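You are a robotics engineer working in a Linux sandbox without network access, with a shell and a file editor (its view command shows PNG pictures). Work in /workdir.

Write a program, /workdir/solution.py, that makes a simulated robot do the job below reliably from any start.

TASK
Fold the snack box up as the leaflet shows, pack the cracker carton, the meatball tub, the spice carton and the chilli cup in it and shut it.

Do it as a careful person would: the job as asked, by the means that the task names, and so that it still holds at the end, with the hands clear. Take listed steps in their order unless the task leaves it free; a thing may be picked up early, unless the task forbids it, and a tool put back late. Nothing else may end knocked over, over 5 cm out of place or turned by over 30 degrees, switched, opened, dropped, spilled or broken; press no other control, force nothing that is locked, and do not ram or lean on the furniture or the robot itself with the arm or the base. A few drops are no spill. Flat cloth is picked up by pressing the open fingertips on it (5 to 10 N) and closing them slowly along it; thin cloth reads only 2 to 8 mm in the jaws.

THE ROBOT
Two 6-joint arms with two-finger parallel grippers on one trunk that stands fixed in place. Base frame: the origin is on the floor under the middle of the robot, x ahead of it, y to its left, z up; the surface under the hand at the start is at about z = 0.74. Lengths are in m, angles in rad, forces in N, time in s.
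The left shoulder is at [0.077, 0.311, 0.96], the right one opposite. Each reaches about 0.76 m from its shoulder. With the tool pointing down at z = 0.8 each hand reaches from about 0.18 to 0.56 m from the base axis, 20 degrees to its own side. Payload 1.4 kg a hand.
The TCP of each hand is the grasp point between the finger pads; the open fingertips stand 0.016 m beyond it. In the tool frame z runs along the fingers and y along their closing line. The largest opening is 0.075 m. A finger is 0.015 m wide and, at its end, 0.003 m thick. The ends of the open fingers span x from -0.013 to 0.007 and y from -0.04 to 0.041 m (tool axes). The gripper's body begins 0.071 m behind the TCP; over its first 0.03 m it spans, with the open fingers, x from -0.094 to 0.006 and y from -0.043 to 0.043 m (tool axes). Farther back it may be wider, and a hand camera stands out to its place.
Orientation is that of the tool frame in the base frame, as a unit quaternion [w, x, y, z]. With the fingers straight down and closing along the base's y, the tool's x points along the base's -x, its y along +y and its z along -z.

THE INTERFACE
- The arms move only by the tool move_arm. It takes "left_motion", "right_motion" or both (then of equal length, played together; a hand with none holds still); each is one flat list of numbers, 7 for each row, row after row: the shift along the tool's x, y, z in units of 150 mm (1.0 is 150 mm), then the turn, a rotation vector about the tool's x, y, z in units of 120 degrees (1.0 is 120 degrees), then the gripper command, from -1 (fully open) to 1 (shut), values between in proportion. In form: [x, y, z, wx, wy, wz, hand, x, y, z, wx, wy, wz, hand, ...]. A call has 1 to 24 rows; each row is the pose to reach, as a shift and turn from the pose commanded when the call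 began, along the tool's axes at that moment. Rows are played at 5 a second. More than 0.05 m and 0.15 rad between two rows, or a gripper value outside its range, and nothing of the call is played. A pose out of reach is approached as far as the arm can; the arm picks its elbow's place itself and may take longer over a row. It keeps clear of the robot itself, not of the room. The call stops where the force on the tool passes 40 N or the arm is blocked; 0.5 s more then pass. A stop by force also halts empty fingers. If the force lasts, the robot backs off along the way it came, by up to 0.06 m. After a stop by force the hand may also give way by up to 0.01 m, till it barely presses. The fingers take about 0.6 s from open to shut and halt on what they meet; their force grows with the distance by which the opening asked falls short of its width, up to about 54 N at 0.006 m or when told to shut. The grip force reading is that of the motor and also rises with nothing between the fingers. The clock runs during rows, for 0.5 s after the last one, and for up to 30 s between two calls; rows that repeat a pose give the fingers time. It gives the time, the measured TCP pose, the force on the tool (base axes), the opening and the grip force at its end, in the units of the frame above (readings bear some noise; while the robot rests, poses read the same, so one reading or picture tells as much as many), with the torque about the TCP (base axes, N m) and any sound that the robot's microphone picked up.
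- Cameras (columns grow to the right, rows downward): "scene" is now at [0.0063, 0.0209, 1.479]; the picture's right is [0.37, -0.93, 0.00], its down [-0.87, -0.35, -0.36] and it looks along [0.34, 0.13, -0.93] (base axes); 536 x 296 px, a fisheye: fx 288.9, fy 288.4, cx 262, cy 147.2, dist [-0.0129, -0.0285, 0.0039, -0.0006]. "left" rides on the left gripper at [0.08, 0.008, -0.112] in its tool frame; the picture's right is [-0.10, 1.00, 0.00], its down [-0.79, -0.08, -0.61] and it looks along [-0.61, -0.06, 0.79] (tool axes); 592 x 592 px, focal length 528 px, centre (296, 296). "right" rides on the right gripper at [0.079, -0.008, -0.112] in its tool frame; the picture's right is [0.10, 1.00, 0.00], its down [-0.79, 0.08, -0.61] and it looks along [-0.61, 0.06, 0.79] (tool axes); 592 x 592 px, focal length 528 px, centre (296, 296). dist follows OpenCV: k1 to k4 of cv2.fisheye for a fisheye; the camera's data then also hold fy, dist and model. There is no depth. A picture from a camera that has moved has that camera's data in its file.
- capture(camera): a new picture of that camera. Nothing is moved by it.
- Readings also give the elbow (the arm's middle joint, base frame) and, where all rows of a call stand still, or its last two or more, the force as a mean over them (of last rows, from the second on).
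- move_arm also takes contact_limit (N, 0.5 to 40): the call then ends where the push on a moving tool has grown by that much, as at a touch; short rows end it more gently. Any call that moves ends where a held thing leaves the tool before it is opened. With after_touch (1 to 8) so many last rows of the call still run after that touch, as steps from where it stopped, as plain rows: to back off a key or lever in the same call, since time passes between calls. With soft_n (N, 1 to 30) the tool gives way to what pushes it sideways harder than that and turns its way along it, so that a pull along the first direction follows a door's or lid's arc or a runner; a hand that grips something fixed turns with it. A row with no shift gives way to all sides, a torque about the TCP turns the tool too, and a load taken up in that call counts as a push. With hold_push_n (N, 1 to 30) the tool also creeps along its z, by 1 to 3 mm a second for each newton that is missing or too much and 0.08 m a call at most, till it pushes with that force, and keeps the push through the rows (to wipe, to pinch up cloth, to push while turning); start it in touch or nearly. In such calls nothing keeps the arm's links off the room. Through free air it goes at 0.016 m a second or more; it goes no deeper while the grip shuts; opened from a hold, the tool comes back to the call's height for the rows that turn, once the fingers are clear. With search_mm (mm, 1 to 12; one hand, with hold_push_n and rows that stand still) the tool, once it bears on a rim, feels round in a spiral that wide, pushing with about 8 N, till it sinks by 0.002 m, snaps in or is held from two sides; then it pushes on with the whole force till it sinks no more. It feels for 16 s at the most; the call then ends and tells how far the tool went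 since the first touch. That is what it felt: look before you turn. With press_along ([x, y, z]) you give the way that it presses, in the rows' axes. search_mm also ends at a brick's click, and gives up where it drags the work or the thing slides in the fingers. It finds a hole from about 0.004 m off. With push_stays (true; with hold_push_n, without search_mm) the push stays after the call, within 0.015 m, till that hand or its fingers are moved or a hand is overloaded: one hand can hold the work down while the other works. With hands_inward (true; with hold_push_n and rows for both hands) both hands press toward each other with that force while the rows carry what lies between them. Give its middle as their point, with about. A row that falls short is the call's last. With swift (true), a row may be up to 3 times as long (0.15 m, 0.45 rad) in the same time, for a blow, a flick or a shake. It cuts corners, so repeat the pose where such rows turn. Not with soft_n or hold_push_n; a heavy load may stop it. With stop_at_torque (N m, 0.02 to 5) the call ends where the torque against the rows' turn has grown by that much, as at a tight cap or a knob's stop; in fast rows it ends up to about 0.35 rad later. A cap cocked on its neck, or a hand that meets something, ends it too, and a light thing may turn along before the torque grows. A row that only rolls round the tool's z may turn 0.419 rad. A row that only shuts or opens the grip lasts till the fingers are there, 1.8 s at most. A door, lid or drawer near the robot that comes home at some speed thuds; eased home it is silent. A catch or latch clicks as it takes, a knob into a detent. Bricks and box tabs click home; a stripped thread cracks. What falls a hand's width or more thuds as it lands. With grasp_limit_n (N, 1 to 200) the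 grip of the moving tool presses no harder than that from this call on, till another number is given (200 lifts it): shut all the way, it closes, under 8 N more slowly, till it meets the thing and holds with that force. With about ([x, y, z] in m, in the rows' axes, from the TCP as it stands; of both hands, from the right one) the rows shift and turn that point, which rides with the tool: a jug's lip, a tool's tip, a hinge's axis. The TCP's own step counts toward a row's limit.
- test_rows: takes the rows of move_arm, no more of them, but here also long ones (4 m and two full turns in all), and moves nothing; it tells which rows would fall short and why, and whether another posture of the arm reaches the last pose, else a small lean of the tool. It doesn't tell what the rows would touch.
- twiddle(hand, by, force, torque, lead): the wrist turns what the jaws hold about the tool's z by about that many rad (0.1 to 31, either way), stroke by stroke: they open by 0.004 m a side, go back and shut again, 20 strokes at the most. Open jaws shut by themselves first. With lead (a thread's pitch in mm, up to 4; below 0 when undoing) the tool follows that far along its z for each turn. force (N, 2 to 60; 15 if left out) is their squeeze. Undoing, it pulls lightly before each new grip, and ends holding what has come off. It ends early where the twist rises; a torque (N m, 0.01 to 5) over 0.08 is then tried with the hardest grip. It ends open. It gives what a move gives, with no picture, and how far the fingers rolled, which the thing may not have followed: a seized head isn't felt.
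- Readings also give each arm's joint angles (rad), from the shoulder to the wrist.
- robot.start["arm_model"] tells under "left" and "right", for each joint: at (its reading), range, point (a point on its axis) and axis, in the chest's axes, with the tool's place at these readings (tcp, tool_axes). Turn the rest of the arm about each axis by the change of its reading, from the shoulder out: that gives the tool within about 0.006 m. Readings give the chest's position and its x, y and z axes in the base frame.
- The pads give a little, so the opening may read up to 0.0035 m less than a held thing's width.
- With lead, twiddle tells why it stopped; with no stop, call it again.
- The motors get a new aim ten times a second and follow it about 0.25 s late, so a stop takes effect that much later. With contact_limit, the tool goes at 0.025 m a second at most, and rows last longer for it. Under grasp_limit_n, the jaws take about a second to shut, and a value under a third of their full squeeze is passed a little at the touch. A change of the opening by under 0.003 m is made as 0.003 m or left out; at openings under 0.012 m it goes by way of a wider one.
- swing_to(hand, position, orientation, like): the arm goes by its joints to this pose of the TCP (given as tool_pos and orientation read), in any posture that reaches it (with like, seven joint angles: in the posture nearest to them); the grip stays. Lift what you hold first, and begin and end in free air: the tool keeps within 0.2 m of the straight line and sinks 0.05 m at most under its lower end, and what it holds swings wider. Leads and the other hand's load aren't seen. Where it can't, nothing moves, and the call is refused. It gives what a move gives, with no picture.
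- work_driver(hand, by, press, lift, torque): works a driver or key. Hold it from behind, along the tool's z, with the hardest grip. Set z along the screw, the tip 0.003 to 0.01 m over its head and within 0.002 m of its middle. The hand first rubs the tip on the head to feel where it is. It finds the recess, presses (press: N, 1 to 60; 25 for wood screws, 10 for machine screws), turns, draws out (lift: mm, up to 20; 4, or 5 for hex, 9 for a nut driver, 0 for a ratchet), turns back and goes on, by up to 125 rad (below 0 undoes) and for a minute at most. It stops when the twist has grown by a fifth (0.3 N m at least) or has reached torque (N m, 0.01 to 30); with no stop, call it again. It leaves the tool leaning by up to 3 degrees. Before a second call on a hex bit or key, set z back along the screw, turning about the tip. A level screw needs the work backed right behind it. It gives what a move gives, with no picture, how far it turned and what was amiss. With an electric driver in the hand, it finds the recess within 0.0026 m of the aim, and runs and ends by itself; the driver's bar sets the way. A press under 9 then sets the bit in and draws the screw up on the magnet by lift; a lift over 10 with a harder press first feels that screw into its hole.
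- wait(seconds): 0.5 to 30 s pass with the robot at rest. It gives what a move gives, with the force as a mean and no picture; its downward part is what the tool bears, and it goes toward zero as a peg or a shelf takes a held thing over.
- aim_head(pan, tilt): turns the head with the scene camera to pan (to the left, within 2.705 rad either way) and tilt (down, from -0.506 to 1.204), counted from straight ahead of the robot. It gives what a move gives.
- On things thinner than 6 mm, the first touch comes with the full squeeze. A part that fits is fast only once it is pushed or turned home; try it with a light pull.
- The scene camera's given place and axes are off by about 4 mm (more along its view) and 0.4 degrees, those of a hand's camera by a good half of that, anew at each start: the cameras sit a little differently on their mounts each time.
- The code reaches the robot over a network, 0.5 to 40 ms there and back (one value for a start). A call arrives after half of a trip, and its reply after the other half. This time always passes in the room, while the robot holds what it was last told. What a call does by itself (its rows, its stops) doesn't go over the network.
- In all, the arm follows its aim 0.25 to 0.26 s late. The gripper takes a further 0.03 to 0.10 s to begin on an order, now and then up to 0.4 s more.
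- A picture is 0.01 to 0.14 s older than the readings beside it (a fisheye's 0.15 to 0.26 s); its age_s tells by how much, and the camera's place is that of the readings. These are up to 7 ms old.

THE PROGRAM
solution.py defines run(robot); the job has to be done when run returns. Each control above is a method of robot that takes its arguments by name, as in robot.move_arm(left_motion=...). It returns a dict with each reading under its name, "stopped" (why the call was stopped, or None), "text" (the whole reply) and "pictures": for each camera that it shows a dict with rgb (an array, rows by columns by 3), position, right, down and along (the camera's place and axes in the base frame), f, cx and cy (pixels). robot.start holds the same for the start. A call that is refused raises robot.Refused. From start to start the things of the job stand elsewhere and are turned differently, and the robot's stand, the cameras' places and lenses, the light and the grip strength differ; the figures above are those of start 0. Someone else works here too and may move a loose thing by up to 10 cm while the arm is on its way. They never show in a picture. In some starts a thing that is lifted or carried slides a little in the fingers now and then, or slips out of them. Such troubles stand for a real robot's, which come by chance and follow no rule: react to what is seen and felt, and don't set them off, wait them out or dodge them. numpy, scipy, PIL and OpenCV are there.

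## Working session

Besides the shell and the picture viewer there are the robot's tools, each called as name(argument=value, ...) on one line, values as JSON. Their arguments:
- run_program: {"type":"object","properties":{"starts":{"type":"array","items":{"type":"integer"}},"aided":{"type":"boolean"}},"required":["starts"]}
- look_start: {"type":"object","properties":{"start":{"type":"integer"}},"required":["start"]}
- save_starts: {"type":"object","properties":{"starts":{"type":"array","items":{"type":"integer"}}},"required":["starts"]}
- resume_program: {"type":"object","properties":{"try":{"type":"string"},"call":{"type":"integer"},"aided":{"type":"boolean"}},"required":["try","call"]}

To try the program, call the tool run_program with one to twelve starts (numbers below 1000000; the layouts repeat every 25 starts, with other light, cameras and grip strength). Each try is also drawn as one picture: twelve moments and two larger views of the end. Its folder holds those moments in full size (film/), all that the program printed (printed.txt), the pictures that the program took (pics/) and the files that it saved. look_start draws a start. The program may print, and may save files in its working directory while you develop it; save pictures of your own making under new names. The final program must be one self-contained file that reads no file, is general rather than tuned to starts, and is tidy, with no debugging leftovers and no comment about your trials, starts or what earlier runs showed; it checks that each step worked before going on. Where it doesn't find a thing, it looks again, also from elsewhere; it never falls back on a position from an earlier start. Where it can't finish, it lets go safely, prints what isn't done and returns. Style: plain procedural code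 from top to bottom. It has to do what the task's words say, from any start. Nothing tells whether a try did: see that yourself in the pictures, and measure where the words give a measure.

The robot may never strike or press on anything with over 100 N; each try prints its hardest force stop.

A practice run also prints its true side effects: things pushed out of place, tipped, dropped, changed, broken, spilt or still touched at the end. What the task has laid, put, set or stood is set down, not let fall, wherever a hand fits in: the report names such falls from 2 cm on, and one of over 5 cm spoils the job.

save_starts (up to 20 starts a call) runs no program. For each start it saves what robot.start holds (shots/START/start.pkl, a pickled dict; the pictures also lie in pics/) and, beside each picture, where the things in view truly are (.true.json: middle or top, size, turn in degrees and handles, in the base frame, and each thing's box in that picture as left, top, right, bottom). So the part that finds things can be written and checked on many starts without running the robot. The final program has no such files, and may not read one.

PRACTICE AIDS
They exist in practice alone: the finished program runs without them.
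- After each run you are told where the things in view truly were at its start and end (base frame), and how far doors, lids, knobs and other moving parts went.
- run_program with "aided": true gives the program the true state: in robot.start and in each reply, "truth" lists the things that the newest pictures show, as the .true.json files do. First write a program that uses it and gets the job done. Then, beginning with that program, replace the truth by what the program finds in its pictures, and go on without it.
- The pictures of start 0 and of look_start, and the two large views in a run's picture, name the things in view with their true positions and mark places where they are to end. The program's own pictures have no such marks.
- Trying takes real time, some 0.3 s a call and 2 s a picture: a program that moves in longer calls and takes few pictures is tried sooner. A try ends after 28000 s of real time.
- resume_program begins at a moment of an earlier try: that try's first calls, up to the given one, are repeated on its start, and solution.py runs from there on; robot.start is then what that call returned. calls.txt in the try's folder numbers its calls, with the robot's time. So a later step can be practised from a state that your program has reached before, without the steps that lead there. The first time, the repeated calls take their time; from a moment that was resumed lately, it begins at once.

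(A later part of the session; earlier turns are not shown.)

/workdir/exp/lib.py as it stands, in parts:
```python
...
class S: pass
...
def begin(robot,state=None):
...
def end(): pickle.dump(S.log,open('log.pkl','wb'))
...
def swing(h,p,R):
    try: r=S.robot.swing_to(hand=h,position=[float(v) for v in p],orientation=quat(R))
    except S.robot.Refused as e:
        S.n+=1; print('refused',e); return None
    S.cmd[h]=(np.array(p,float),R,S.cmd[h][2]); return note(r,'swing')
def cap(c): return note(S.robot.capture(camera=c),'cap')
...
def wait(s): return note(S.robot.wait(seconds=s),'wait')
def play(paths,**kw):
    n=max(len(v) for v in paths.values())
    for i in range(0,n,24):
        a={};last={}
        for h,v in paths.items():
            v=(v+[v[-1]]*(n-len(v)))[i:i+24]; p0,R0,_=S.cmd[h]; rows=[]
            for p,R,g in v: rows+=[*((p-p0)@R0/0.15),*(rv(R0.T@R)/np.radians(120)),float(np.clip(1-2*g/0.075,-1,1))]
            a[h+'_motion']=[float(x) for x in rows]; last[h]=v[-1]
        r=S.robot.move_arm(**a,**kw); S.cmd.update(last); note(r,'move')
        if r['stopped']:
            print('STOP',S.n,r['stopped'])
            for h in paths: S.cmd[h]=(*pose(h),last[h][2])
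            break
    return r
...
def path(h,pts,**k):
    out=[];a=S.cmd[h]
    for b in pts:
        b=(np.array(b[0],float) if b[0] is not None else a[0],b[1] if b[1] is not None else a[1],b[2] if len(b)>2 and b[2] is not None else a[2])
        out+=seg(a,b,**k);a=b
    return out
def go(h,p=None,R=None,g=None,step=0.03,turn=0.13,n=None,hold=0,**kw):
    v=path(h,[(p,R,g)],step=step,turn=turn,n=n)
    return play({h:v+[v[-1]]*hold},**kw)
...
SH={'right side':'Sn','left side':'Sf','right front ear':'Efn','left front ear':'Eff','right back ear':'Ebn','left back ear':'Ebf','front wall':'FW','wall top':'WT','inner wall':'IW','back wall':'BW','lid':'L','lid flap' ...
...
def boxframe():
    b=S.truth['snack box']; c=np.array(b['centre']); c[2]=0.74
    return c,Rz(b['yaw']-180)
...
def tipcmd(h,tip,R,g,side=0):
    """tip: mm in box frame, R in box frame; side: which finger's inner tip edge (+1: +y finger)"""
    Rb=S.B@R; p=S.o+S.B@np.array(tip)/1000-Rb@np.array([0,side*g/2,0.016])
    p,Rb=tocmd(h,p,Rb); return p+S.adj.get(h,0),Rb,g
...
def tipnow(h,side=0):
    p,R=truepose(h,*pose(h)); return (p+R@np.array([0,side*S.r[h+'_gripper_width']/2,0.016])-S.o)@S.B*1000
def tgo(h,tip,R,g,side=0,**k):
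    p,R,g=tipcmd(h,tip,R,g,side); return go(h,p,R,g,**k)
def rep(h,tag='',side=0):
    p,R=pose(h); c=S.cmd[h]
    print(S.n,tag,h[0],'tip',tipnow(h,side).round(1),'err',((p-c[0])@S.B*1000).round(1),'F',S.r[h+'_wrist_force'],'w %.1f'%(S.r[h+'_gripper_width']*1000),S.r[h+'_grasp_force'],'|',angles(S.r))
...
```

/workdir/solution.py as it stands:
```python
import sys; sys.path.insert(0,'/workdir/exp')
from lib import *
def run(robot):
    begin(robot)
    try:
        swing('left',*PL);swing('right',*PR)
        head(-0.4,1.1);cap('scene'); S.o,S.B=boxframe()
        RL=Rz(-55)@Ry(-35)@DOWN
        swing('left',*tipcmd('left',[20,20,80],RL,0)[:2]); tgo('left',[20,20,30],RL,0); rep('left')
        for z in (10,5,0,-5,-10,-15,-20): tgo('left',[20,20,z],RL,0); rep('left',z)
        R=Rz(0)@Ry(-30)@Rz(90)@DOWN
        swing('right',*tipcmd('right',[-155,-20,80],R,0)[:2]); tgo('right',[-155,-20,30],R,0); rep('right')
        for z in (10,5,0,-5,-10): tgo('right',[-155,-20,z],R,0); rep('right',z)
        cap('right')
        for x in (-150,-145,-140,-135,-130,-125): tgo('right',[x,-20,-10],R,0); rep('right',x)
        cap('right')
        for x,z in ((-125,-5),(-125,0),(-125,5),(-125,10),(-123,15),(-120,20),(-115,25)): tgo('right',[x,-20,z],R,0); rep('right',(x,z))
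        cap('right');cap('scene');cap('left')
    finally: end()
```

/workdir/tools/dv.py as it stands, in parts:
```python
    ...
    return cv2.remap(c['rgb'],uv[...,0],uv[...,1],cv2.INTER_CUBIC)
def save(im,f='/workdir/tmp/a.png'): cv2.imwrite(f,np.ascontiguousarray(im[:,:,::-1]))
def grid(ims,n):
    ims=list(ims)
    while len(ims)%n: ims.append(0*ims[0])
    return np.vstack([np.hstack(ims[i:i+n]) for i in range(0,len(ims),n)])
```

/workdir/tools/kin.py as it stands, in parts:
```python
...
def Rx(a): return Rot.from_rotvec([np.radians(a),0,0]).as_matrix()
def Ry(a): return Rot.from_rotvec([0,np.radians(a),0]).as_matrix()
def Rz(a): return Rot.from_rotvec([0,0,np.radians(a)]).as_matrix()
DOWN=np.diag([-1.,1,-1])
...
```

```bash
cd /workdir; cat > tools/last.sh <<'E'
#!/bin/bash
ls -d /workdir/runs/* | sort -t/ -k4 -n | tail -1
E
chmod +x tools/last.sh; cat $(tools/last.sh)/log.txt | sed 's/ [A-Za-z]*=-\?0//g' | cut -c1-200
```

```text
6  l tip [20.4 18.  38.2] err [ 0.2 -1.8  8.2] F [-0.3, -0.2, 1.6] w 0.0 40.1 | box [0.392, -0.187, 0.741] -180.0 t0
7 10 l tip [20.5 18.  18.3] err [ 0.3 -1.8  8.3] F [-1.0, 1.5, 1.7] w 0.0 40.4 | box [0.392, -0.187, 0.741] -180.0 t0
8 5 l tip [19.8 18.2 12.7] err [-0.4 -1.6  7.7] F [0.1, -0.8, 3.1] w 0.0 39.8 | box [0.392, -0.187, 0.741] -180.0 t0
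9 0 l tip [20.5 17.9  8.2] err [ 0.3 -1.9  8.2] F [-0.5, 0.6, 2.9] w 0.0 40.2 | box [0.392, -0.187, 0.741] -180.0 t0
10 -5 l tip [21.7 16.   7.6] err [ 1.4 -3.7 12.6] F [0.4, 0.3, 1.3] w 0.0 40.4 | box [0.392, -0.187, 0.742] -180.0 t0
11 -10 l tip [22.6 14.6  7. ] err [ 2.1 -4.9 17.1] F [-1.8, 4.5, 3.4] w 0.0 40.6 | box [0.392, -0.188, 0.741] -180.0 t0
12 -15 l tip [24.3 12.4  6.9] err [ 3.7 -7.  22.1] F [-3.1, 2.4, 5.7] w 0.0 40.3 | box [0.393, -0.189, 0.741] -180.0 t0
13 -20 l tip [25.9 10.4  6.7] err [ 5.1 -8.8 26.8] F [-4.1, 4.8, 5.6] w 0.0 40.0 | box [0.395, -0.191, 0.741] 180.0 t0
refused it found no way there; nothing moved
15  r tip [-171.  -154.4   99.2] err [  -8.  -145.    74.8] F [-0.7, -2.3, 2.7] w 24.8 0.0 | box [0.395, -0.191, 0.741] 180.0 t0
16 10 r tip [-171.1 -154.    98.1] err [  -7.9 -144.3   94.3] F [-0.6, -2.0, 1.1] w 0.0 40.4 | box [0.395, -0.191, 0.741] 180.0 t0
17 5 r tip [-171.1 -154.    98.1] err [  -7.9 -144.3   99.5] F [-0.9, -2.2, 2.0] w 0.0 40.4 | box [0.395, -0.191, 0.741] 180.0 t0
18 0 r tip [-171.1 -154.    98.1] err [  -7.9 -144.2  104.7] F [-0.7, -1.4, 2.5] w 0.0 39.8 | box [0.395, -0.191, 0.741] 180.0 t0
19 -5 r tip [-171.2 -154.    98. ] err [  -7.9 -144.2  109.8] F [-0.9, -0.1, 1.5] w 0.0 40.3 | box [0.395, -0.191, 0.741] 180.0 t0
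20 -10 r tip [-171.2 -154.    98. ] err [  -7.9 -144.1  115. ] F [-1.5, -1.8, 1.5] w 0.0 40.4 | box [0.395, -0.191, 0.741] 180.0 t0
22 -150 r tip [-168.3 -158.1   97.9] err [ -10.3 -148.4  114.8] F [-0.6, 0.8, 1.1] w 0.0 39.8 | box [0.395, -0.191, 0.741] 180.0 t0
23 -145 r tip [-165.6 -162.5   96.7] err [ -12.9 -153.3  113.5] F [-1.9, 2.7, 2.6] w 0.0 40.0 | box [0.395, -0.191, 0.741] 180.0 t0
24 -140 r tip [-162.8 -166.4   95.4] err [ -15.2 -157.7  112.1] F [0.0, 0.8, 0.4] w 0.0 39.6 | box [0.395, -0.191, 0.741] 180.0 t0
25 -135 r tip [-160.9 -169.6   93.9] err [ -18.6 -161.4  110.5] F [-2.0, 0.4, -0.6] w 0.0 40.3 | box [0.395, -0.191, 0.741] 180.0 t0
26 -130 r tip [-159.1 -172.9   92.3] err [ -22.  -165.   108.7] F [-3.9, 1.7, -2.9] w 0.0 40.2 | box [0.395, -0.191, 0.741] 180.0 t0
27 -125 r tip [-157.4 -176.8   91.8] err [ -25.6 -169.3  108.1] F [-2.5, 2.2, -1.4] w 0.0 40.2 | box [0.395, -0.191, 0.741] 180.0 t0
29 (-125, -5) r tip [-155.5 -177.8   96.4] err [ -23.9 -170.5  107.7] F [0.5, 0.8, -2.1] w 0.0 40.6 | box [0.395, -0.191, 0.741] 180.0 t0
30 (-125, 0) r tip [-155.3 -178.5  101.6] err [ -23.8 -171.4  107.8] F [-0.2, 0.3, -2.6] w 0.0 40.2 | box [0.395, -0.191, 0.741] 180.0 t0
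31 (-125, 5) r tip [-156.3 -179.2  106.2] err [ -24.8 -172.1  107.3] F [0.7, 0.9, -1.9] w 0.0 40.1 | box [0.395, -0.191, 0.741] 180.0 t0
32 (-125, 10) r tip [-157.5 -180.7  111.8] err [ -26.2 -173.9  107.9] F [0.9, 1.5, -2.3] w 0.0 40.0 | box [0.395, -0.191, 0.741] 180.0 t0
33 (-123, 15) r tip [-156.3 -183.7  116.3] err [ -27.1 -177.2  107.2] F [0.5, 0.9, -1.5] w 0.0 39.7 | box [0.395, -0.191, 0.741] 180.0 t0
34 (-120, 20) r tip [-155.9 -186.9  120.3] err [ -30.  -180.8  106.1] F [1.5, 0.8, -2.3] w 0.0 40.2 | box [0.395, -0.191, 0.741] 180.0 t0
35 (-115, 25) r tip [-151.9 -191.8  126.4] err [ -31.5 -186.3  107.1] F [-1.3, 0.8, -0.8] w 0.0 39.9 | box [0.395, -0.191, 0.741] 180.0 t0
```

```bash
cd /workdir; sed -i "s/S.n+=1; print('refused',e); return None/print('refused',e); raise/" exp/lib.py
python3 - <<'E'
s=open('/workdir/exp/lib.py').read()
s=s.replace("        if r['stopped']:","        for l in r['text'].split('\\n'):\n            if not l.startswith(('left_','right_','chest','head','time_s','left joints','right joints','truth')): print('  >>',S.n,l[:200])\n        if r['stopped']:")
open('/workdir/exp/lib.py','w').write(s)
E
cat > exp/e3.py <<'E'
import sys; sys.path.insert(0,'/workdir/exp')
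from lib import *
def run(robot):
    begin(robot,('009_start4',13))
    try:
        S.o,S.B=np.array([0.395,-0.191,0.74]),Rz(0)
        R=Rz(0)@Ry(-10)@Rz(90)@DOWN
        swing('right',*tipcmd('right',[-155,-20,80],R,0)[:2]); tgo('right',[-155,-20,30],R,0); rep('right')
        for z in (10,5,0,-5,-10): tgo('right',[-155,-20,z],R,0); rep('right',z)
        cap('right')
        for x in (-150,-145,-140,-135,-130,-125): tgo('right',[x,-20,-10],R,0); rep('right',x)
        cap('right')
        for x,z in ((-125,-5),(-125,0),(-125,5),(-125,10),(-123,15),(-120,20),(-115,25)): tgo('right',[x,-20,z],R,0); rep('right',(x,z))
        cap('right');cap('scene');cap('left')
    finally: end()
E
cp exp/e3.py solution.py; cat > tools/lg.sh <<'E'
#!/bin/bash
cat $(/workdir/tools/last.sh)/log.txt | sed 's/ [A-Za-z]*=-\?0\b//g; s/  */ /g' | cut -c1-${1:-220}
E
chmod +x tools/lg.sh
```

```text
(no output)
```

resume_program(try="runs/009_start4", call=13, aided=true)

```text
start 4: the program ran to its end; ended at 30 s after 25 calls; force stops 0; side effects: snack box is still touched; picture: runs/010_start4/film.png
truly, at the start (base frame, m): snack box middle [0.392, -0.187, 0.741], turned -180.0 degrees; cracker carton middle [0.344, 0.103, 0.761], turned 144.0 degrees; snack box inside top [0.392, -0.189, 0.743], turned -180.0 degrees; meatball tub middle [0.513, 0.233, 0.762], turned 144.0 degrees; spice carton middle [0.437, 0.128, 0.76], turned 144.0 degrees; chilli cup middle [0.414, 0.225, 0.761], turned 144.0 degrees; snack box right front ear middle [0.275, -0.08, 0.741], turned to -0.0 degrees (shut 90.0, open 0.0); snack box right side middle [0.275, -0.187, 0.741], turned to 0.0 degrees (shut 90.0, open 0.0); goods board middle [0.426, 0.173, 0.746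], turned 144.0 degrees; snack box front wall middle [0.391, -0.081, 0.741], turned to -0.0 degrees (shut 90.0, open 0.0); snack box wall top middle [0.391, -0.053, 0.741], turned to -0.0 degrees (shut 90.0, open 0.0); snack box inner wall middle [0.391, -0.025, 0.741], turned to -0.0 degrees (shut 90.0, open 0.0); snack box right back ear middle [0.276, -0.293, 0.741], turned to 0.0 degrees (shut 90.0, open 0.0); snack box back wall middle [0.392, -0.293, 0.741], turned to -0.0 degrees (shut 90.0, open 0.0); snack box left front ear middle [0.507, -0.079, 0.741], turned to -0.0 degrees (shut 90.0, open 0.0); snack box left side middle [0.508, -0.186, 0.741], turned to 0.0 degrees (shut 90.0, open 0.0)
truly, at the end (base frame, m): snack box middle [0.395, -0.192, 0.741], turned 180.0 degrees; cracker carton middle [0.344, 0.103, 0.761], turned 144.0 degrees; snack box inside top [0.395, -0.193, 0.743], turned 180.0 degrees; meatball tub middle [0.513, 0.233, 0.762], turned 144.0 degrees; snack box right side middle [0.279, -0.191, 0.742], turned to 0.0 degrees (shut 90.0, open 0.0); snack box front wall middle [0.395, -0.085, 0.742], turned to 0.0 degrees (shut 90.0, open 0.0); snack box right back ear middle [0.279, -0.297, 0.742], turned to 0.0 degrees (shut 90.0, open 0.0); snack box left side middle [0.511, -0.192, 0.742], turned to 0.0 degrees (shut 90.0, open 0.0); snack box wall top middle [0.395, -0.057, 0.742], turned to -0.0 degrees (shut 90.0, open 0.0); snack box back wall middle [0.395, -0.298, 0.741], turned to 0.0 degrees (shut 90.0, open 0.0); snack box right front ear middle [0.279, -0.084, 0.742], turned to 0.0 degrees (shut 90.0, open 0.0); snack box inner wall middle [0.395, -0.03, 0.742], turned to -0.0 degrees (shut 90.0, open 0.0); snack box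 left back ear middle [0.511, -0.297, 0.742], turned to 0.0 degrees (shut 90.0, open 0.0); snack box right lid wing middle [0.289, -0.402, 0.742], turned to 0.0 degrees (shut 90.0, open 0.0); snack box lid middle [0.395, -0.399, 0.741], turned to -0.0 degrees (shut 90.0, open 0.0); snack box left lid wing middle [0.501, -0.402, 0.742], turned to 0.0 degrees (shut 90.0, open 0.0)
truly, parts that move: snack box right front ear turns from 90 (shut) to 0 (open) degrees: -0 at the start, -0 to -0 on the way, 0 at the end; snack box right side turns from 90 (shut) to 0 (open) degrees: 0 at the start, 0 to 0 on the way, 0 at the end; snack box front wall turns from 90 (shut) to 0 (open) degrees: -0 at the start, -0 to -0 on the way, 0 at the end; snack box wall top turns from 90 (shut) to 0 (open) degrees: -0 at the start, -0 to -0 on the way, -0 at the end; snack box inner wall turns from 90 (shut) to 0 (open) degrees: -0 at the start, -0 to -0 on the way, -0 at the end; snack box right back ear turns from 90 (shut) to 0 (open) degrees: 0 at the start, 0 to 0 on the way, 0 at the end; snack box back wall turns from 90 (shut) to 0 (open) degrees: -0 at the start, -0 to -0 on the way, 0 at the end; snack box left front ear turns from 90 (shut) to 0 (open) degrees: -0 at the start, -0 to -0 on the way, 0 at the end
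```

```bash
cd /workdir; tools/lg.sh
```

```text
 >> 15 right hand out of reach, approached as far as the arm can: row 1 (row 1: the arm would meet the robot's body; short by 0.007 m and 0.0 rad)
15 r tip [-154.5 -18. 63.7] err [ 0.5 1.9 34.4] F [-0.3, -1.1, 1.5] w 37.9 0.1 | box [0.395, -0.191, 0.741] 180.0 t0
16 10 r tip [-154.1 -18.8 43.5] err [ 1.1 1.1 34.4] F [-0.9, 0.4, 1.3] w 0.0 40.2 | box [0.395, -0.191, 0.741] 180.0 t0
17 5 r tip [-154.7 -17.9 39.1] err [ 0.4 2. 34.9] F [1.1, 0.1, 2.9] w 0.0 40.0 | box [0.395, -0.191, 0.741] 180.0 t0
18 0 r tip [-154.1 -18.9 34.2] err [ 1.1 1. 35.1] F [-0.9, 0.7, 1.2] w 0.0 40.0 | box [0.395, -0.191, 0.741] 180.0 t0
19 -5 r tip [-154.2 -18.7 28.8] err [ 1. 1.3 34.7] F [-0.9, 0.6, 2.1] w 0.0 40.3 | box [0.395, -0.191, 0.741] 180.0 t0
20 -10 r tip [-154.4 -18.6 23.8] err [ 0.8 1.4 34.7] F [-0.9, 0.8, 3.3] w 0.0 40.7 | box [0.395, -0.191, 0.741] 180.0 t0
22 -150 r tip [-152.8 -21.2 22.4] err [-2.7 -1. 33.1] F [-1.4, -2.0, 1.6] w 0.0 40.1 | box [0.395, -0.191, 0.741] 180.0 t0
23 -145 r tip [-148. -21.8 21.9] err [-2.9 -1.6 32.6] F [-2.7, -2.1, 0.8] w 0.0 40.1 | box [0.395, -0.191, 0.741] 180.0 t0
 >> 24 right hand out of reach, approached as far as the arm can: row 1 (row 1: the arm would meet the other arm; short by 0.005 m and 0.0 rad)
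24 -140 r tip [-147.9 -21.8 21.9] err [-8. -1.4 32.5] F [-2.6, -1.8, 0.6] w 0.0 39.8 | box [0.395, -0.191, 0.741] 180.0 t0
 >> 25 right hand out of reach, approached as far as the arm can: row 1 (row 1: the arm would meet the other arm; short by 0.005 m and 0.0 rad)
25 -135 r tip [-147.9 -21.8 21.9] err [-13.2 -1.2 32.5] F [-2.1, -0.9, 1.5] w 0.0 39.7 | box [0.395, -0.191, 0.741] 180.0 t0
 >> 26 right hand out of reach, approached as far as the arm can: row 1 (row 1: the arm would meet the other arm; short by 0.005 m and 0.0 rad)
26 -130 r tip [-147.9 -21.7 21.9] err [-18.4 -0.9 32.5] F [-1.6, -0.9, 1.7] w 0.0 40.4 | box [0.395, -0.191, 0.741] 180.0 t0
 >> 27 right hand out of reach, approached as far as the arm can: row 1 (row 1: the arm would meet the other arm; short by 0.005 m and 0.0 rad)
27 -125 r tip [-147.8 -21.7 21.9] err [-23.4 -0.6 32.4] F [-2.6, -0.2, 1.3] w 0.0 40.2 | box [0.395, -0.191, 0.741] 180.0 t0
29 (-125, -5) r tip [-148.6 -22.4 23.2] err [-24.3 -1.3 28.6] F [-0.7, 1.0, -2.8] w 0.0 39.6 | box [0.395, -0.191, 0.741] 180.0 t0
 >> 30 right hand out of reach, approached as far as the arm can: row 1 (row 1: the arm would meet the other arm; short by 0.005 m and 0.0 rad)
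30 (-125, 0) r tip [-148.6 -22.3 23.2] err [-24.2 -1.3 23.5] F [-0.6, 0.7, -1.7] w 0.0 39.8 | box [0.395, -0.191, 0.741] 180.0 t0
 >> 31 right hand out of reach, approached as far as the arm can: row 1 (row 1: the arm would meet the other arm; short by 0.005 m and 0.0 rad)
31 (-125, 5) r tip [-148.6 -22.3 23.2] err [-24.2 -1.3 18.4] F [-0.4, 1.1, -2.5] w 0.0 40.0 | box [0.395, -0.191, 0.741] 180.0 t0
 >> 32 right hand out of reach, approached as far as the arm can: row 1 (row 1: the arm would meet the other arm; short by 0.005 m and 0.0 rad)
32 (-125, 10) r tip [-148.5 -22.3 23.3] err [-24.1 -1.3 13.4] F [-1.7, 1.1, -2.8] w 0.0 40.2 | box [0.395, -0.191, 0.741] 180.0 t0
 >> 33 right hand out of reach, approached as far as the arm can: row 1 (row 1: the arm would meet the other arm; short by 0.006 m and 0.0 rad)
33 (-123, 15) r tip [-148.5 -22.2 23.3] err [-26.2 -1.1 8.3] F [-1.4, 0.9, -2.7] w 0.0 40.2 | box [0.395, -0.191, 0.741] 180.0 t0
 >> 34 right hand out of reach, approached as far as the arm can: row 1 (row 1: the arm would meet the other arm; short by 0.006 m and 0.0 rad)
34 (-120, 20) r tip [-148.4 -22.2 23.3] err [-29.2 -1. 3.1] F [-0.9, 0.3, -1.8] w 0.0 40.2 | box [0.395, -0.191, 0.741] 180.0 t0
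 >> 35 right hand out of reach, approached as far as the arm can: row 1 (row 1: the arm would meet the other arm; short by 0.007 m and 0.0 rad)
35 (-115, 25) r tip [-148.4 -22.2 23.3] err [-34.4 -0.8 -2. ] F [-0.7, 1.3, -2.5] w 0.0 40.4 | box [0.395, -0.192, 0.741] 180.0 t0
```

```bash
cd /workdir; cat > exp/e4.py <<'E'
import sys; sys.path.insert(0,'/workdir/exp')
from lib import *
def run(robot):
    begin(robot,('009_start4',4))
    try:
        S.o,S.B=boxframe()
        R=lambda a: Ry(a)@Rz(90)@DOWN
        g=0.066
        swing('right',*tipcmd('right',[-84,0,80],R(0),g,-1)[:2]); tgo('right',[-84,0,30],R(0),g,-1); rep('right','',-1)
        for z in (10,0,-5,-10,-15): tgo('right',[-84,0,z],R(0),g,-1); rep('right',z,-1)
        cap('right')
        for g in (0.062,0.058,0.054,0.050,0.046):
            go('right',g=g,hold=2,grasp_limit_n=4); rep('right',g,-1)
        cap('right')
        for a in (5,10,15,20,25,30,35):
            p,Rr,_=tipcmd('right',[-84,0,-15],R(a),0.055,-1); go('right',p,Rr,g); rep('right',a,-1)
        cap('right');cap('scene')
        go('right',g=0.075,hold=3); rep('right','open',-1)
        wait(2); rep('right','',-1)
    finally: end()
E
cp exp/e4.py solution.py
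```

```text
(no output)
```

resume_program(try="runs/009_start4", call=4, aided=true)

```text
start 4: the program ran to its end; ended at 33 s after 25 calls; force stops 0; side effects: snack box is still touched; picture: runs/011_start4/film.png
truly, at the start (base frame, m): snack box middle [0.392, -0.187, 0.741], turned -180.0 degrees; cracker carton middle [0.344, 0.103, 0.761], turned 144.0 degrees; snack box inside top [0.392, -0.189, 0.743], turned -180.0 degrees; meatball tub middle [0.513, 0.233, 0.762], turned 144.0 degrees; spice carton middle [0.437, 0.128, 0.76], turned 144.0 degrees; chilli cup middle [0.414, 0.225, 0.761], turned 144.0 degrees; snack box right front ear middle [0.275, -0.08, 0.741], turned to -0.0 degrees (shut 90.0, open 0.0); snack box right side middle [0.275, -0.187, 0.741], turned to 0.0 degrees (shut 90.0, open 0.0); goods board middle [0.426, 0.173, 0.746], turned 144.0 degrees; snack box front wall middle [0.391, -0.081, 0.741], turned to -0.0 degrees (shut 90.0, open 0.0); snack box wall top middle [0.391, -0.053, 0.741], turned to -0.0 degrees (shut 90.0, open 0.0); snack box inner wall middle [0.391, -0.025, 0.741], turned to -0.0 degrees (shut 90.0, open 0.0); snack box right back ear middle [0.276, -0.293, 0.741], turned to 0.0 degrees (shut 90.0, open 0.0); snack box back wall middle [0.392, -0.293, 0.741], turned to -0.0 degrees (shut 90.0, open 0.0); snack box left front ear middle [0.507, -0.079, 0.741], turned to -0.0 degrees (shut 90.0, open 0.0); snack box left side middle [0.508, -0.186, 0.741], turned to 0.0 degrees (shut 90.0, open 0.0)
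truly, at the end (base frame, m): snack box middle [0.392, -0.187, 0.741], turned -180.0 degrees; cracker carton middle [0.344, 0.103, 0.761], turned 144.0 degrees; meatball tub middle [0.513, 0.233, 0.762], turned 144.0 degrees; spice carton middle [0.437, 0.128, 0.76], turned 144.0 degrees; chilli cup middle [0.414, 0.225, 0.761], turned 144.0 degrees; snack box right side middle [0.275, -0.188, 0.742], turned to 0.1 degrees (shut 90.0, open 0.0); snack box right front ear middle [0.275, -0.08, 0.742], turned to 0.0 degrees (shut 90.0, open 0.0); snack box right back ear middle [0.276, -0.293, 0.742], turned to 0.0 degrees (shut 90.0, open 0.0); snack box front wall middle [0.391, -0.08, 0.742], turned to 0.0 degrees (shut 90.0, open 0.0); snack box back wall middle [0.392, -0.293, 0.742], turned to 0.0 degrees (shut 90.0, open 0.0); snack box wall top middle [0.39, -0.053, 0.742], turned to -0.0 degrees (shut 90.0, open 0.0); snack box inner wall middle [0.39, -0.025, 0.742], turned to -0.0 degrees (shut 90.0, open 0.0); snack box left side middle [0.508, -0.186, 0.742], turned to -0.0 degrees (shut 90.0, open 0.0); snack box lid middle [0.393, -0.394, 0.742], turned to -0.0 degrees (shut 90.0, open 0.0); snack box left front ear middle [0.507, -0.078, 0.742], turned to 0.0 degrees (shut 90.0, open 0.0); snack box left back ear middle [0.508, -0.292, 0.742], turned to 0.0 degrees (shut 90.0, open 0.0)
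truly, parts that move: snack box right front ear turns from 90 (shut) to 0 (open) degrees: -0 at the start, -0 to -0 on the way, 0 at the end; snack box right side turns from 90 (shut) to 0 (open) degrees: 0 at the start, 0 to 13 on the way, 0.1 at the end; snack box front wall turns from 90 (shut) to 0 (open) degrees: -0 at the start, -0 to -0 on the way, 0 at the end; snack box wall top turns from 90 (shut) to 0 (open) degrees: -0 at the start, -0 to -0 on the way, -0 at the end; snack box inner wall turns from 90 (shut) to 0 (open) degrees: -0 at the start, -0 to -0 on the way, -0 at the end; snack box right back ear turns from 90 (shut) to 0 (open) degrees: 0 at the start, 0 to 0 on the way, 0 at the end; snack box back wall turns from 90 (shut) to 0 (open) degrees: -0 at the start, -0 to -0 on the way, 0 at the end; snack box left front ear turns from 90 (shut) to 0 (open) degrees: -0 at the start, -0 to -0 on the way, 0 at the end
```

```bash
cd /workdir; tools/lg.sh; cat > tools/pics.py <<'E'
import sys,glob,cv2,numpy as np,subprocess
from dv import grid
a=sys.argv[1:]
run=subprocess.check_output('/workdir/tools/last.sh').decode().strip()
if a and 'start' in a[0]: run=glob.glob('/workdir/runs/'+a.pop(0)+'*')[0]
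sz=int(a[0]) if a else 450
fs=sorted(glob.glob(run+'/pics/*.png')); fs=[f for f in fs if not f.split('/')[-1].startswith('000')]
if len(a)>1: fs=eval('fs['+a[1]+']') if ':' in a[1] else [fs[int(i)] for i in a[1].split(',')]
ims=[]
for f in fs:
    im=cv2.imread(f)
    if 'scene' in f: im=im[28:268,148:388]
    else: im=im[::-1,::-1]
    im=cv2.resize(im,(sz,sz),interpolation=cv2.INTER_CUBIC if im.shape[0]<sz else cv2.INTER_AREA); im=(255*(im/255.)**0.75).astype(np.uint8)
    cv2.putText(im,f.split('/')[-1][:-4],(3,14),0,0.5,(0,255,255),1); ims.append(im)
cv2.imwrite('/workdir/tmp/a.png',grid(ims,min(len(ims),max(1,1600//sz))))
E
python3 tools/pics.py 400
```

```text
6 r tip [-82.3 3.4 32.6] err [1.8 3.5 2.5] F [0.9, -1.2, 2.9] w 65.7 0.0 | box [0.392, -0.187, 0.741] -180.0 t0
7 10 r tip [-82.8 2.5 11.7] err [1.3 2.6 1.7] F [-0.2, -1.1, 1.6] w 65.7 0.0 | box [0.392, -0.187, 0.741] -180.0 t0
8 0 r tip [-83.1 2.3 3.6] err [1.2 2.5 3.6] F [0.6, 0.0, 3.2] w 65.5 0.0 | box [0.392, -0.187, 0.741] -180.0 t0
9 -5 r tip [-82.8 1.9 3. ] err [1.4 2.1 8. ] F [-2.0, -1.0, 9.4] w 65.5 0.1 | box [0.392, -0.187, 0.741] -180.0 t0
10 -10 r tip [-82.5 1.8 2.4] err [ 1.7 2.1 12.4] F [-5.4, -0.8, 14.7] w 65.4 0.0 | box [0.392, -0.187, 0.741] -180.0 t0
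11 -15 r tip [-82.7 2. 1.7] err [ 1.4 2.5 16.6] F [-6.0, -0.5, 19.9] w 65.3 0.0 | box [0.392, -0.187, 0.741] -180.0 t0
13 0.062 r tip [-82.9 1.9 1.9] err [ 2.9 2.4 16.7] F [-7.1, -0.3, 19.0] w 61.8 0.1 | box [0.392, -0.187, 0.741] -180.0 t0
14 0.058 r tip [-83.3 2.1 1.7] err [ 4.2 2.6 16.4] F [-4.7, -0.1, 18.5] w 58.3 0.0 | box [0.391, -0.187, 0.741] -180.0 t0
15 0.054 r tip [-85.4 1.9 1.9] err [ 3.5 2.5 16.7] F [-4.5, 0.1, 18.7] w 55.6 15.0 | box [0.391, -0.187, 0.741] -180.0 t0
16 0.05 r tip [-89.3 1.4 1.9] err [ 1.7 2.1 16.8] F [-5.7, 3.0, 19.5] w 51.4 17.0 | Sn=1 box [0.392, -0.187, 0.741] -180.0 t0
17 0.046 r tip [-89.2 1.3 2. ] err [ 1.8 2. 16.9] F [-4.4, 0.9, 19.3] w 51.4 6.1 | Sn=1 box [0.392, -0.187, 0.741] -180.0 t0
19 5 r tip [-88.5 1.1 1.9] err [-2.9 1.8 16.8] F [-8.0, 1.7, 17.7] w 51.4 5.0 | Sn=7 box [0.392, -0.187, 0.741] -180.0 t0
20 10 r tip [-88.3 1.4 2.2] err [-2.5 1.9 17. ] F [-6.1, 2.1, 14.5] w 51.2 4.1 | Sn=13 box [0.392, -0.187, 0.741] -180.0 t0
21 15 r tip [-88.6 1.6 2.1] err [-0.6 2. 16.2] F [-3.1, 1.2, 13.4] w 46.6 0.0 | box [0.392, -0.187, 0.741] -180.0 t0
22 20 r tip [-88.7 1.8 2.5] err [-0.9 2.2 16.2] F [-1.6, 1.4, 10.2] w 46.6 0.1 | box [0.392, -0.187, 0.741] -180.0 t0
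23 25 r tip [-89.1 1.4 2.9] err [-1.2 1.7 16.3] F [-3.6, -0.2, 9.2] w 46.6 0.1 | box [0.392, -0.187, 0.741] -180.0 t0
24 30 r tip [-88.8 1.7 3.2] err [-1.2 2.2 16.2] F [-2.4, -0.1, 9.0] w 46.6 0.1 | box [0.392, -0.187, 0.741] -180.0 t0
25 35 r tip [-88.1 1.8 3.1] err [-0.6 2.1 15.8] F [-2.1, -0.5, 8.7] w 46.6 0.1 | box [0.392, -0.187, 0.741] -180.0 t0
28 open r tip [-87.2 1.3 2.7] err [-9.8 1.9 23.9] F [-1.1, 0.4, 10.5] w 74.1 0.1 | box [0.392, -0.187, 0.741] -180.0 t0
29 r tip [-87.2 1.2 2.6] err [-9.8 1.8 23.8] F [-2.3, 1.9, 10.1] w 74.1 0.1 | box [0.392, -0.187, 0.741] -180.0 t0
```

View /workdir/tmp/a.png

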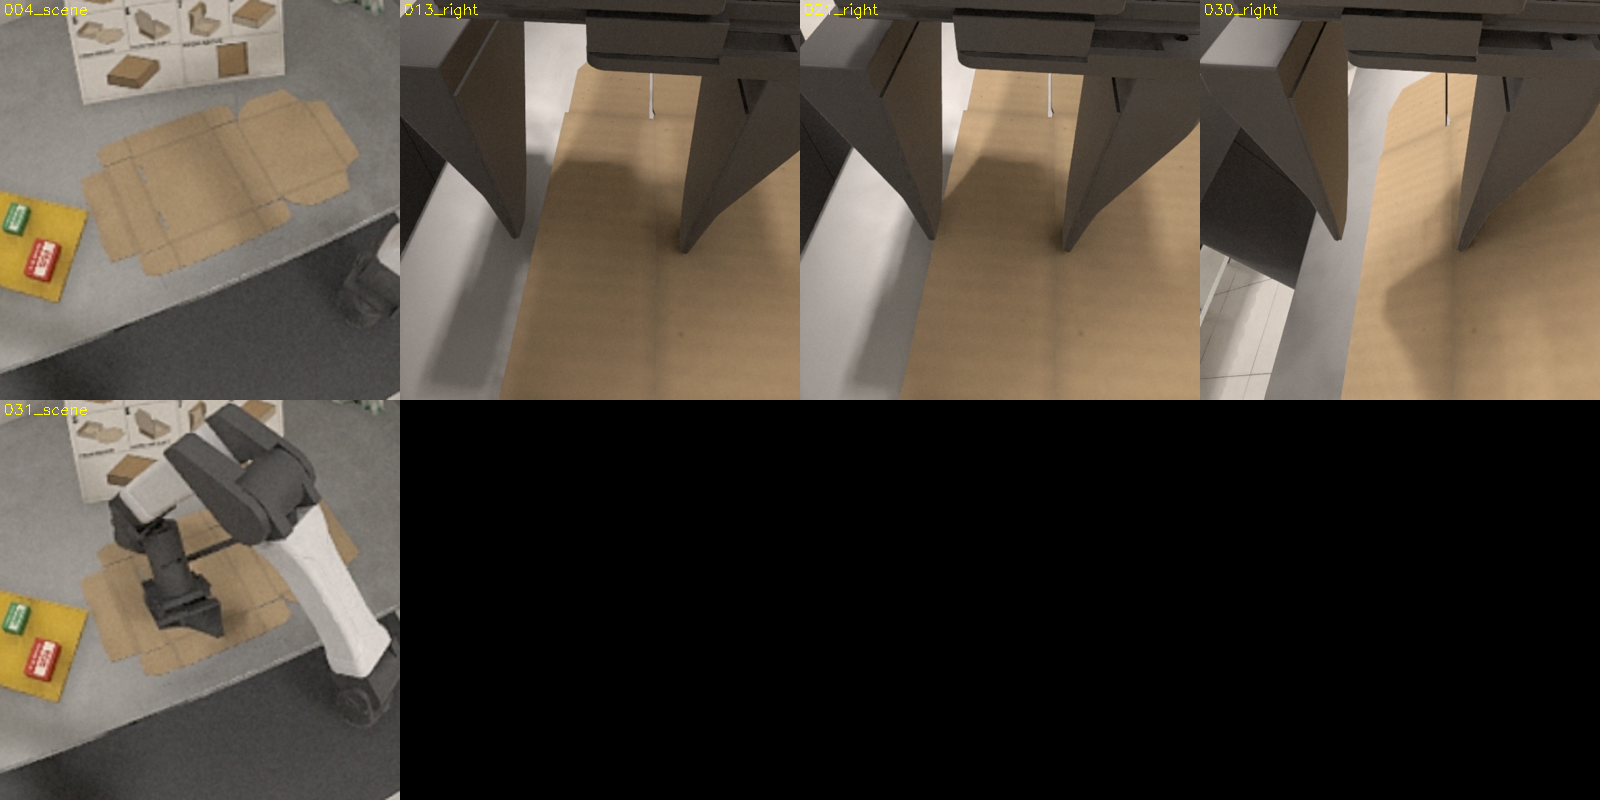

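```bash
cd /workdir; cat > exp/e4.py <<'E'
import sys; sys.path.insert(0,'/workdir/exp')
from lib import *
def run(robot):
    begin(robot,('009_start4',4))
    try:
        S.o,S.B=boxframe()
        R=lambda a: Ry(a)@Rz(90)@DOWN
        g=0.075
        swing('right',*tipcmd('right',[-72,0,60],R(-1),g,-1)[:2]); tgo('right',[-72,0,10],R(-1),g,-1); rep('right','',-1)
        tgo('right',[-72,0,-10],R(-1),g,-1); rep('right','',-1)
        go('right',g=0,hold=2,grasp_limit_n=6); rep('right',g,-1)
        wait(1);rep('right',g,-1)
        w=S.r['right_gripper_width']; d=w*1000-52; x0=tipnow('right',-1)[0]
        for aa in ((4,8,12,16),(20,24,28),(32,36,40)):
            v=[]
            for a in aa:
                al=np.radians(a)+np.arcsin(d/50*np.sin(np.radians(a))); ww=(50*np.sin(al)/np.sin(np.radians(a))+2)/1000
                p,Rr,_=tipcmd('right',[x0,0,-10],R(a),ww,-1); v.append((p,Rr,0))
            play({'right':v}); rep('right',(a,np.degrees(al).round(),ww.round(4)),-1)
        cap('right')
        tgo('right',[x0,0,10],R(a),ww+0.008,-1,n=1,hold=2); rep('right','open',-1)
        wait(2); rep('right','',-1); wait(10); rep('right','',-1)
        cap('right')
    finally: end()
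E
cp exp/e4.py solution.py
```

```text
(no output)
```

resume_program(try="runs/009_start4", call=4, aided=true)

```text
start 4: the program ran to its end; ended at 33 s after 13 calls; force stops 1, the hardest at 40 N; side effects: none; picture: runs/012_start4/film.png
truly, at the start (base frame, m): snack box middle [0.392, -0.187, 0.741], turned -180.0 degrees; cracker carton middle [0.344, 0.103, 0.761], turned 144.0 degrees; snack box inside top [0.392, -0.189, 0.743], turned -180.0 degrees; meatball tub middle [0.513, 0.233, 0.762], turned 144.0 degrees; spice carton middle [0.437, 0.128, 0.76], turned 144.0 degrees; chilli cup middle [0.414, 0.225, 0.761], turned 144.0 degrees; snack box right front ear middle [0.275, -0.08, 0.741], turned to -0.0 degrees (shut 90.0, open 0.0); snack box right side middle [0.275, -0.187, 0.741], turned to 0.0 degrees (shut 90.0, open 0.0); goods board middle [0.426, 0.173, 0.746], turned 144.0 degrees; snack box front wall middle [0.391, -0.081, 0.741], turned to -0.0 degrees (shut 90.0, open 0.0); snack box wall top middle [0.391, -0.053, 0.741], turned to -0.0 degrees (shut 90.0, open 0.0); snack box inner wall middle [0.391, -0.025, 0.741], turned to -0.0 degrees (shut 90.0, open 0.0); snack box right back ear middle [0.276, -0.293, 0.741], turned to 0.0 degrees (shut 90.0, open 0.0); snack box back wall middle [0.392, -0.293, 0.741], turned to -0.0 degrees (shut 90.0, open 0.0); snack box left front ear middle [0.507, -0.079, 0.741], turned to -0.0 degrees (shut 90.0, open 0.0); snack box left side middle [0.508, -0.186, 0.741], turned to 0.0 degrees (shut 90.0, open 0.0)
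truly, at the end (base frame, m): snack box middle [0.419, -0.19, 0.742], turned 179.0 degrees; cracker carton middle [0.344, 0.103, 0.761], turned 144.0 degrees; meatball tub middle [0.513, 0.233, 0.762], turned 144.0 degrees; spice carton middle [0.437, 0.128, 0.76], turned 144.0 degrees; chilli cup middle [0.414, 0.225, 0.761], turned 144.0 degrees; snack box right side middle [0.303, -0.188, 0.742], turned to -0.0 degrees (shut 90.0, open 0.0); snack box right back ear middle [0.301, -0.294, 0.742], turned to 0.2 degrees (shut 90.0, open 0.0); snack box right front ear middle [0.305, -0.08, 0.742], turned to 0.1 degrees (shut 90.0, open 0.0); snack box back wall middle [0.417, -0.296, 0.742], turned to -0.0 degrees (shut 90.0, open 0.0); snack box front wall middle [0.421, -0.084, 0.742], turned to 0.0 degrees (shut 90.0, open 0.0); snack box wall top middle [0.421, -0.056, 0.742], turned to 0.0 degrees (shut 90.0, open 0.0); snack box inner wall middle [0.422, -0.028, 0.742], turned to 0.0 degrees (shut 90.0, open 0.0); snack box lid middle [0.415, -0.397, 0.742], turned to 0.0 degrees (shut 90.0, open 0.0); snack box left side middle [0.535, -0.192, 0.742], turned to -0.0 degrees (shut 90.0, open 0.0); snack box left front ear middle [0.537, -0.085, 0.742], turned to 0.0 degrees (shut 90.0, open 0.0); snack box lid flap middle [0.414, -0.494, 0.742], turned to 0.0 degrees (shut 90.0, open 0.0)
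truly, parts that move: snack box right front ear turns from 90 (shut) to 0 (open) degrees: -0 at the start, -0 to 0.1 on the way, 0.1 at the end; snack box right side turns from 90 (shut) to 0 (open) degrees: 0 at the start, 0 to 0 on the way, -0 at the end; snack box front wall turns from 90 (shut) to 0 (open) degrees: -0 at the start, -0 to -0 on the way, 0 at the end; snack box wall top turns from 90 (shut) to 0 (open) degrees: -0 at the start, -0 to -0 on the way, 0 at the end; snack box inner wall turns from 90 (shut) to 0 (open) degrees: -0 at the start, -0 to -0 on the way, 0 at the end; snack box right back ear turns from 90 (shut) to 0 (open) degrees: 0 at the start, 0 to 0.2 on the way, 0.2 at the end; snack box back wall turns from 90 (shut) to 0 (open) degrees: -0 at the start, -0 to -0 on the way, -0 at the end; snack box left front ear turns from 90 (shut) to 0 (open) degrees: -0 at the start, -0 to -0 on the way, 0 at the end
```

```bash
cd /workdir; tools/lg.sh
```

```text
6 r tip [-70. 3. 12.9] err [2. 3.1 3. ] F [-0.5, -0.9, 2.4] w 75.0 0.0 | box [0.392, -0.187, 0.741] -180.0 t0
 >> 7 stops so far: 1, the hardest at 40 N
 >> 7 stopped in row 1 (right hand): the force on the tool passed its limit at 40 N (the readings are from after the stop); the commanded pose is now the measured one
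STOP 7 stopped in row 1 (right hand): the force on the tool passed its limit at 40 N (the readings are from after the stop); the commanded pose is now the measured one
7 r tip [-69.3 4.6 3.8] err [0. 0. 0.] F [-0.1, -1.3, -0.1] w 75.0 0.0 | box [0.392, -0.187, 0.742] -180.0 t0
 >> 8 stops so far: 1, the hardest at 40 N
8 0.075 r tip [-109.9 2.9 3.7] err [-3. -1.8 0.7] F [-0.4, 0.7, 0.9] w 0.0 31.6 | box [0.421, -0.189, 0.742] 179.0 t0
9 0.075 r tip [-109.9 2.9 3.6] err [-3. -1.8 0.6] F [0.0, -0.3, 1.4] w 0.0 31.0 | box [0.421, -0.189, 0.742] 179.0 t0
 >> 10 stops so far: 1, the hardest at 40 N
10 (16, np.float64(-1.0), np.float64(-0.0001)) r tip [-109.7 2.4 2.4] err [ 0.1 2.6 12.6] F [-1.7, 0.8, 9.2] w 0.0 30.8 | box [0.421, -0.189, 0.742] 179.0 t0
 >> 11 stops so far: 1, the hardest at 40 N
11 (28, np.float64(-1.0), np.float64(-0.0003)) r tip [-109.8 2.7 2.7] err [ 0.1 2.8 12.9] F [-2.5, 0.6, 8.3] w 0.0 31.0 | box [0.421, -0.189, 0.742] 179.0 t0
 >> 12 stops so far: 1, the hardest at 40 N
12 (40, np.float64(-2.0), np.float64(-0.0006)) r tip [-109.9 2.3 2.6] err [-0.1 2.3 12.9] F [-0.6, 0.6, 7.0] w 0.0 30.7 | box [0.42, -0.19, 0.742] 179.0 t0
 >> 14 stops so far: 1, the hardest at 40 N
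14 open r tip [-115.2 -1.8 7.7] err [-5.4 -1.8 -2.6] F [2.9, 1.3, -2.0] w 7.9 0.0 | box [0.419, -0.19, 0.742] 179.0 t0
15 r tip [-115.1 -1.8 7.7] err [-5.3 -1.8 -2.6] F [1.9, 2.1, -3.0] w 7.9 0.1 | box [0.419, -0.19, 0.742] 179.0 t0
16 r tip [-114.8 -1.7 7.9] err [-5. -1.7 -2.3] F [2.4, 0.8, -1.4] w 7.9 0.1 | box [0.419, -0.19, 0.742] 179.0 t0
```

```bash
cd /workdir; sed -i "s/tgo('right',\[-72,0,-10\],R(-1),g,-1)/tgo('right',[-72,0,-10],R(-1),g,-1,step=0.004)/" exp/e4.py; cp exp/e4.py solution.py
```

```text
(no output)
```

resume_program(try="runs/009_start4", call=4, aided=true)

```text
start 4: the program ran to its end; ended at 36 s after 13 calls; force stops 0; side effects: none; picture: runs/013_start4/film.png
truly, at the start (base frame, m): snack box middle [0.392, -0.187, 0.741], turned -180.0 degrees; cracker carton middle [0.344, 0.103, 0.761], turned 144.0 degrees; snack box inside top [0.392, -0.189, 0.743], turned -180.0 degrees; meatball tub middle [0.513, 0.233, 0.762], turned 144.0 degrees; spice carton middle [0.437, 0.128, 0.76], turned 144.0 degrees; chilli cup middle [0.414, 0.225, 0.761], turned 144.0 degrees; snack box right front ear middle [0.275, -0.08, 0.741], turned to -0.0 degrees (shut 90.0, open 0.0); snack box right side middle [0.275, -0.187, 0.741], turned to 0.0 degrees (shut 90.0, open 0.0); goods board middle [0.426, 0.173, 0.746], turned 144.0 degrees; snack box front wall middle [0.391, -0.081, 0.741], turned to -0.0 degrees (shut 90.0, open 0.0); snack box wall top middle [0.391, -0.053, 0.741], turned to -0.0 degrees (shut 90.0, open 0.0); snack box inner wall middle [0.391, -0.025, 0.741], turned to -0.0 degrees (shut 90.0, open 0.0); snack box right back ear middle [0.276, -0.293, 0.741], turned to 0.0 degrees (shut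 90.0, open 0.0); snack box back wall middle [0.392, -0.293, 0.741], turned to -0.0 degrees (shut 90.0, open 0.0); snack box left front ear middle [0.507, -0.079, 0.741], turned to -0.0 degrees (shut 90.0, open 0.0); snack box left side middle [0.508, -0.186, 0.741], turned to 0.0 degrees (shut 90.0, open 0.0)
truly, at the end (base frame, m): snack box middle [0.384, -0.186, 0.742], turned -179.0 degrees; cracker carton middle [0.344, 0.103, 0.761], turned 144.0 degrees; meatball tub middle [0.513, 0.233, 0.762], turned 144.0 degrees; spice carton middle [0.437, 0.128, 0.76], turned 144.0 degrees; chilli cup middle [0.414, 0.225, 0.761], turned 144.0 degrees; snack box right side middle [0.268, -0.189, 0.742], turned to 1.5 degrees (shut 90.0, open 0.0); snack box right back ear middle [0.27, -0.294, 0.742], turned to 0.0 degrees (shut 90.0, open 0.0); snack box right front ear middle [0.266, -0.081, 0.742], turned to 0.0 degrees (shut 90.0, open 0.0); snack box front wall middle [0.382, -0.08, 0.742], turned to 0.0 degrees (shut 90.0, open 0.0); snack box back wall middle [0.386, -0.292, 0.742], turned to -0.0 degrees (shut 90.0, open 0.0); snack box wall top middle [0.382, -0.052, 0.742], turned to -0.0 degrees (shut 90.0, open 0.0); snack box inner wall middle [0.381, -0.025, 0.742], turned to -0.0 degrees (shut 90.0, open 0.0); snack box left side middle [0.5, -0.184, 0.742], turned to 0.0 degrees (shut 90.0, open 0.0); snack box lid middle [0.388, -0.393, 0.741], turned to 0.0 degrees (shut 90.0, open 0.0); snack box left front ear middle [0.498, -0.076, 0.742], turned to 0.0 degrees (shut 90.0, open 0.0); snack box lid flap middle [0.39, -0.49, 0.741], turned to 0.0 degrees (shut 90.0, open 0.0)
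truly, parts that move: snack box right front ear turns from 90 (shut) to 0 (open) degrees: -0 at the start, -0 to -0 on the way, 0 at the end; snack box right side turns from 90 (shut) to 0 (open) degrees: 0 at the start, 0 to 1.5 on the way, 1.5 at the end; snack box front wall turns from 90 (shut) to 0 (open) degrees: -0 at the start, -0 to -0 on the way, 0 at the end; snack box wall top turns from 90 (shut) to 0 (open) degrees: -0 at the start, -0 to -0 on the way, -0 at the end; snack box inner wall turns from 90 (shut) to 0 (open) degrees: -0 at the start, -0 to -0 on the way, -0 at the end; snack box right back ear turns from 90 (shut) to 0 (open) degrees: 0 at the start, 0 to 0 on the way, 0 at the end; snack box back wall turns from 90 (shut) to 0 (open) degrees: -0 at the start, -0 to -0 on the way, -0 at the end; snack box left front ear turns from 90 (shut) to 0 (open) degrees: -0 at the start, -0 to -0 on the way, 0 at the end
```

```bash
cd /workdir; tools/lg.sh
```

```text
6 r tip [-69.6 2.5 13.4] err [2.4 2.6 3.4] F [-0.4, -1.2, 2.4] w 75.0 0.0 | box [0.392, -0.187, 0.741] -180.0 t0
7 r tip [-69.7 1.6 2. ] err [ 2.2 1.9 11.8] F [-5.1, -2.7, 14.0] w 74.7 0.0 | box [0.392, -0.187, 0.741] -180.0 t0
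8 0.075 r tip [-72.7 1.3 2. ] err [ 2.4 1.7 11.9] F [-2.9, 0.9, 13.6] w 68.4 9.3 | box [0.391, -0.187, 0.741] -180.0 t0
9 0.075 r tip [-72.7 1.3 2. ] err [ 2.4 1.7 11.9] F [-3.4, 0.7, 14.3] w 68.4 8.8 | box [0.391, -0.187, 0.741] -180.0 t0
10 (16, np.float64(21.0), np.float64(0.0676)) r tip [-78.6 2.2 3.3] err [ 4.9 2.5 10.2] F [-2.6, 0.2, 7.5] w 44.5 0.0 | Sn=2 box [0.388, -0.186, 0.741] -179.0 t0
11 (28, np.float64(37.0), np.float64(0.0659)) r tip [-85. 2.7 4.5] err [4.9 2.8 5.4] F [-3.3, -0.8, 2.9] w 26.2 0.0 | Sn=2 box [0.385, -0.186, 0.742] -179.0 t0
12 (40, np.float64(52.0), np.float64(0.0634)) r tip [-95.3 0.2 11.9] err [1.7 0.4 1.7] F [-1.3, 1.2, -0.6] w 0.0 5.3 | Sn=2 box [0.384, -0.186, 0.742] -179.0 t0
14 open r tip [-72. -0.8 6.2] err [ 0.9 -0.7 -3.8] F [2.2, 0.8, -1.4] w 71.2 0.1 | Sn=2 box [0.384, -0.186, 0.742] -179.0 t0
15 r tip [-72. -0.8 6.3] err [ 0.9 -0.7 -3.7] F [2.9, 1.7, -1.2] w 71.2 0.0 | Sn=2 box [0.384, -0.186, 0.742] -179.0 t0
16 r tip [-72.2 -0.9 6.6] err [ 0.7 -0.8 -3.4] F [3.4, 1.4, -1.5] w 71.2 0.0 | Sn=2 box [0.384, -0.186, 0.742] -179.0 t0
```

```bash
cd /workdir; cat >> exp/lib.py <<'E'
def now(k):
    n='snack box '+{v:a for a,v in SH.items()}[k]
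    return S.truth[n]['now']
E
cat > exp/e5.py <<'E'
import sys; sys.path.insert(0,'/workdir/exp')
from lib import *
def run(robot):
    begin(robot,('009_start4',4))
    try:
        S.o,S.B=boxframe(); first=True
        for a0,F,pitch,mode in ((-1,4,0,'f'),(-4,4,0,'f'),(-4,10,0,'f'),(-4,6,15,'f'),(-4,6,-15,'f'),(-4,6,0,'p')):
            S.o,S.B=boxframe()
            R=lambda a: Ry(a)@Rx(pitch)@Rz(90)@DOWN
            g=0.075
            if first: swing('right',*tipcmd('right',[-72,0,60],R(-1),g,-1)[:2]); first=False
            tgo('right',[-72,0,20],R(a0),g,-1,hold=2,grasp_limit_n=F)
            tgo('right',[-72,0,-10],R(a0),g,-1,step=0.004)
            go('right',g=0,hold=2); rep('right',(a0,F,pitch,mode),-1)
            w=S.r['right_gripper_width']; x0=tipnow('right',-1)[0]-2
            for a in (-2,0,2,4,6,9,12,16,20,25):
                p,Rr,_=tipcmd('right',[x0,0,-10],R(a),w+0.002,-1); go('right',p,Rr,0 if mode=='f' else w-0.003)
                tp=tipnow('right',1);tf=tipnow('right',-1)
                print('   ',a,'near',tp[[0,2]].round(1),'far',tf[[0,2]].round(1),'w %.1f'%(S.r['right_gripper_width']*1000),S.r['right_grasp_force'],'Fz',S.r['right_wrist_force'][2],'Sn',now('Sn'))
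                if S.r['right_gripper_width']<w-0.008: break
            tgo('right',[x0,0,25],R(a),w+0.008,-1,n=2,hold=2); print('   rest',now('Sn'))
            if now('Sn')>3:
                wait(5); print('   rest',now('Sn'))
                tgo('right',[-100,0,45],R(0),0.0,-1);tgo('right',[-125,0,45],R(0),0.0,-1);tgo('right',[-125,0,-3],R(0),0.0,-1,step=0.005);tgo('right',[-125,0,30],R(0),0.0,-1); print('   flat',now('Sn'))
    finally: end()
E
cp exp/e5.py solution.py
```

```text
(no output)
```

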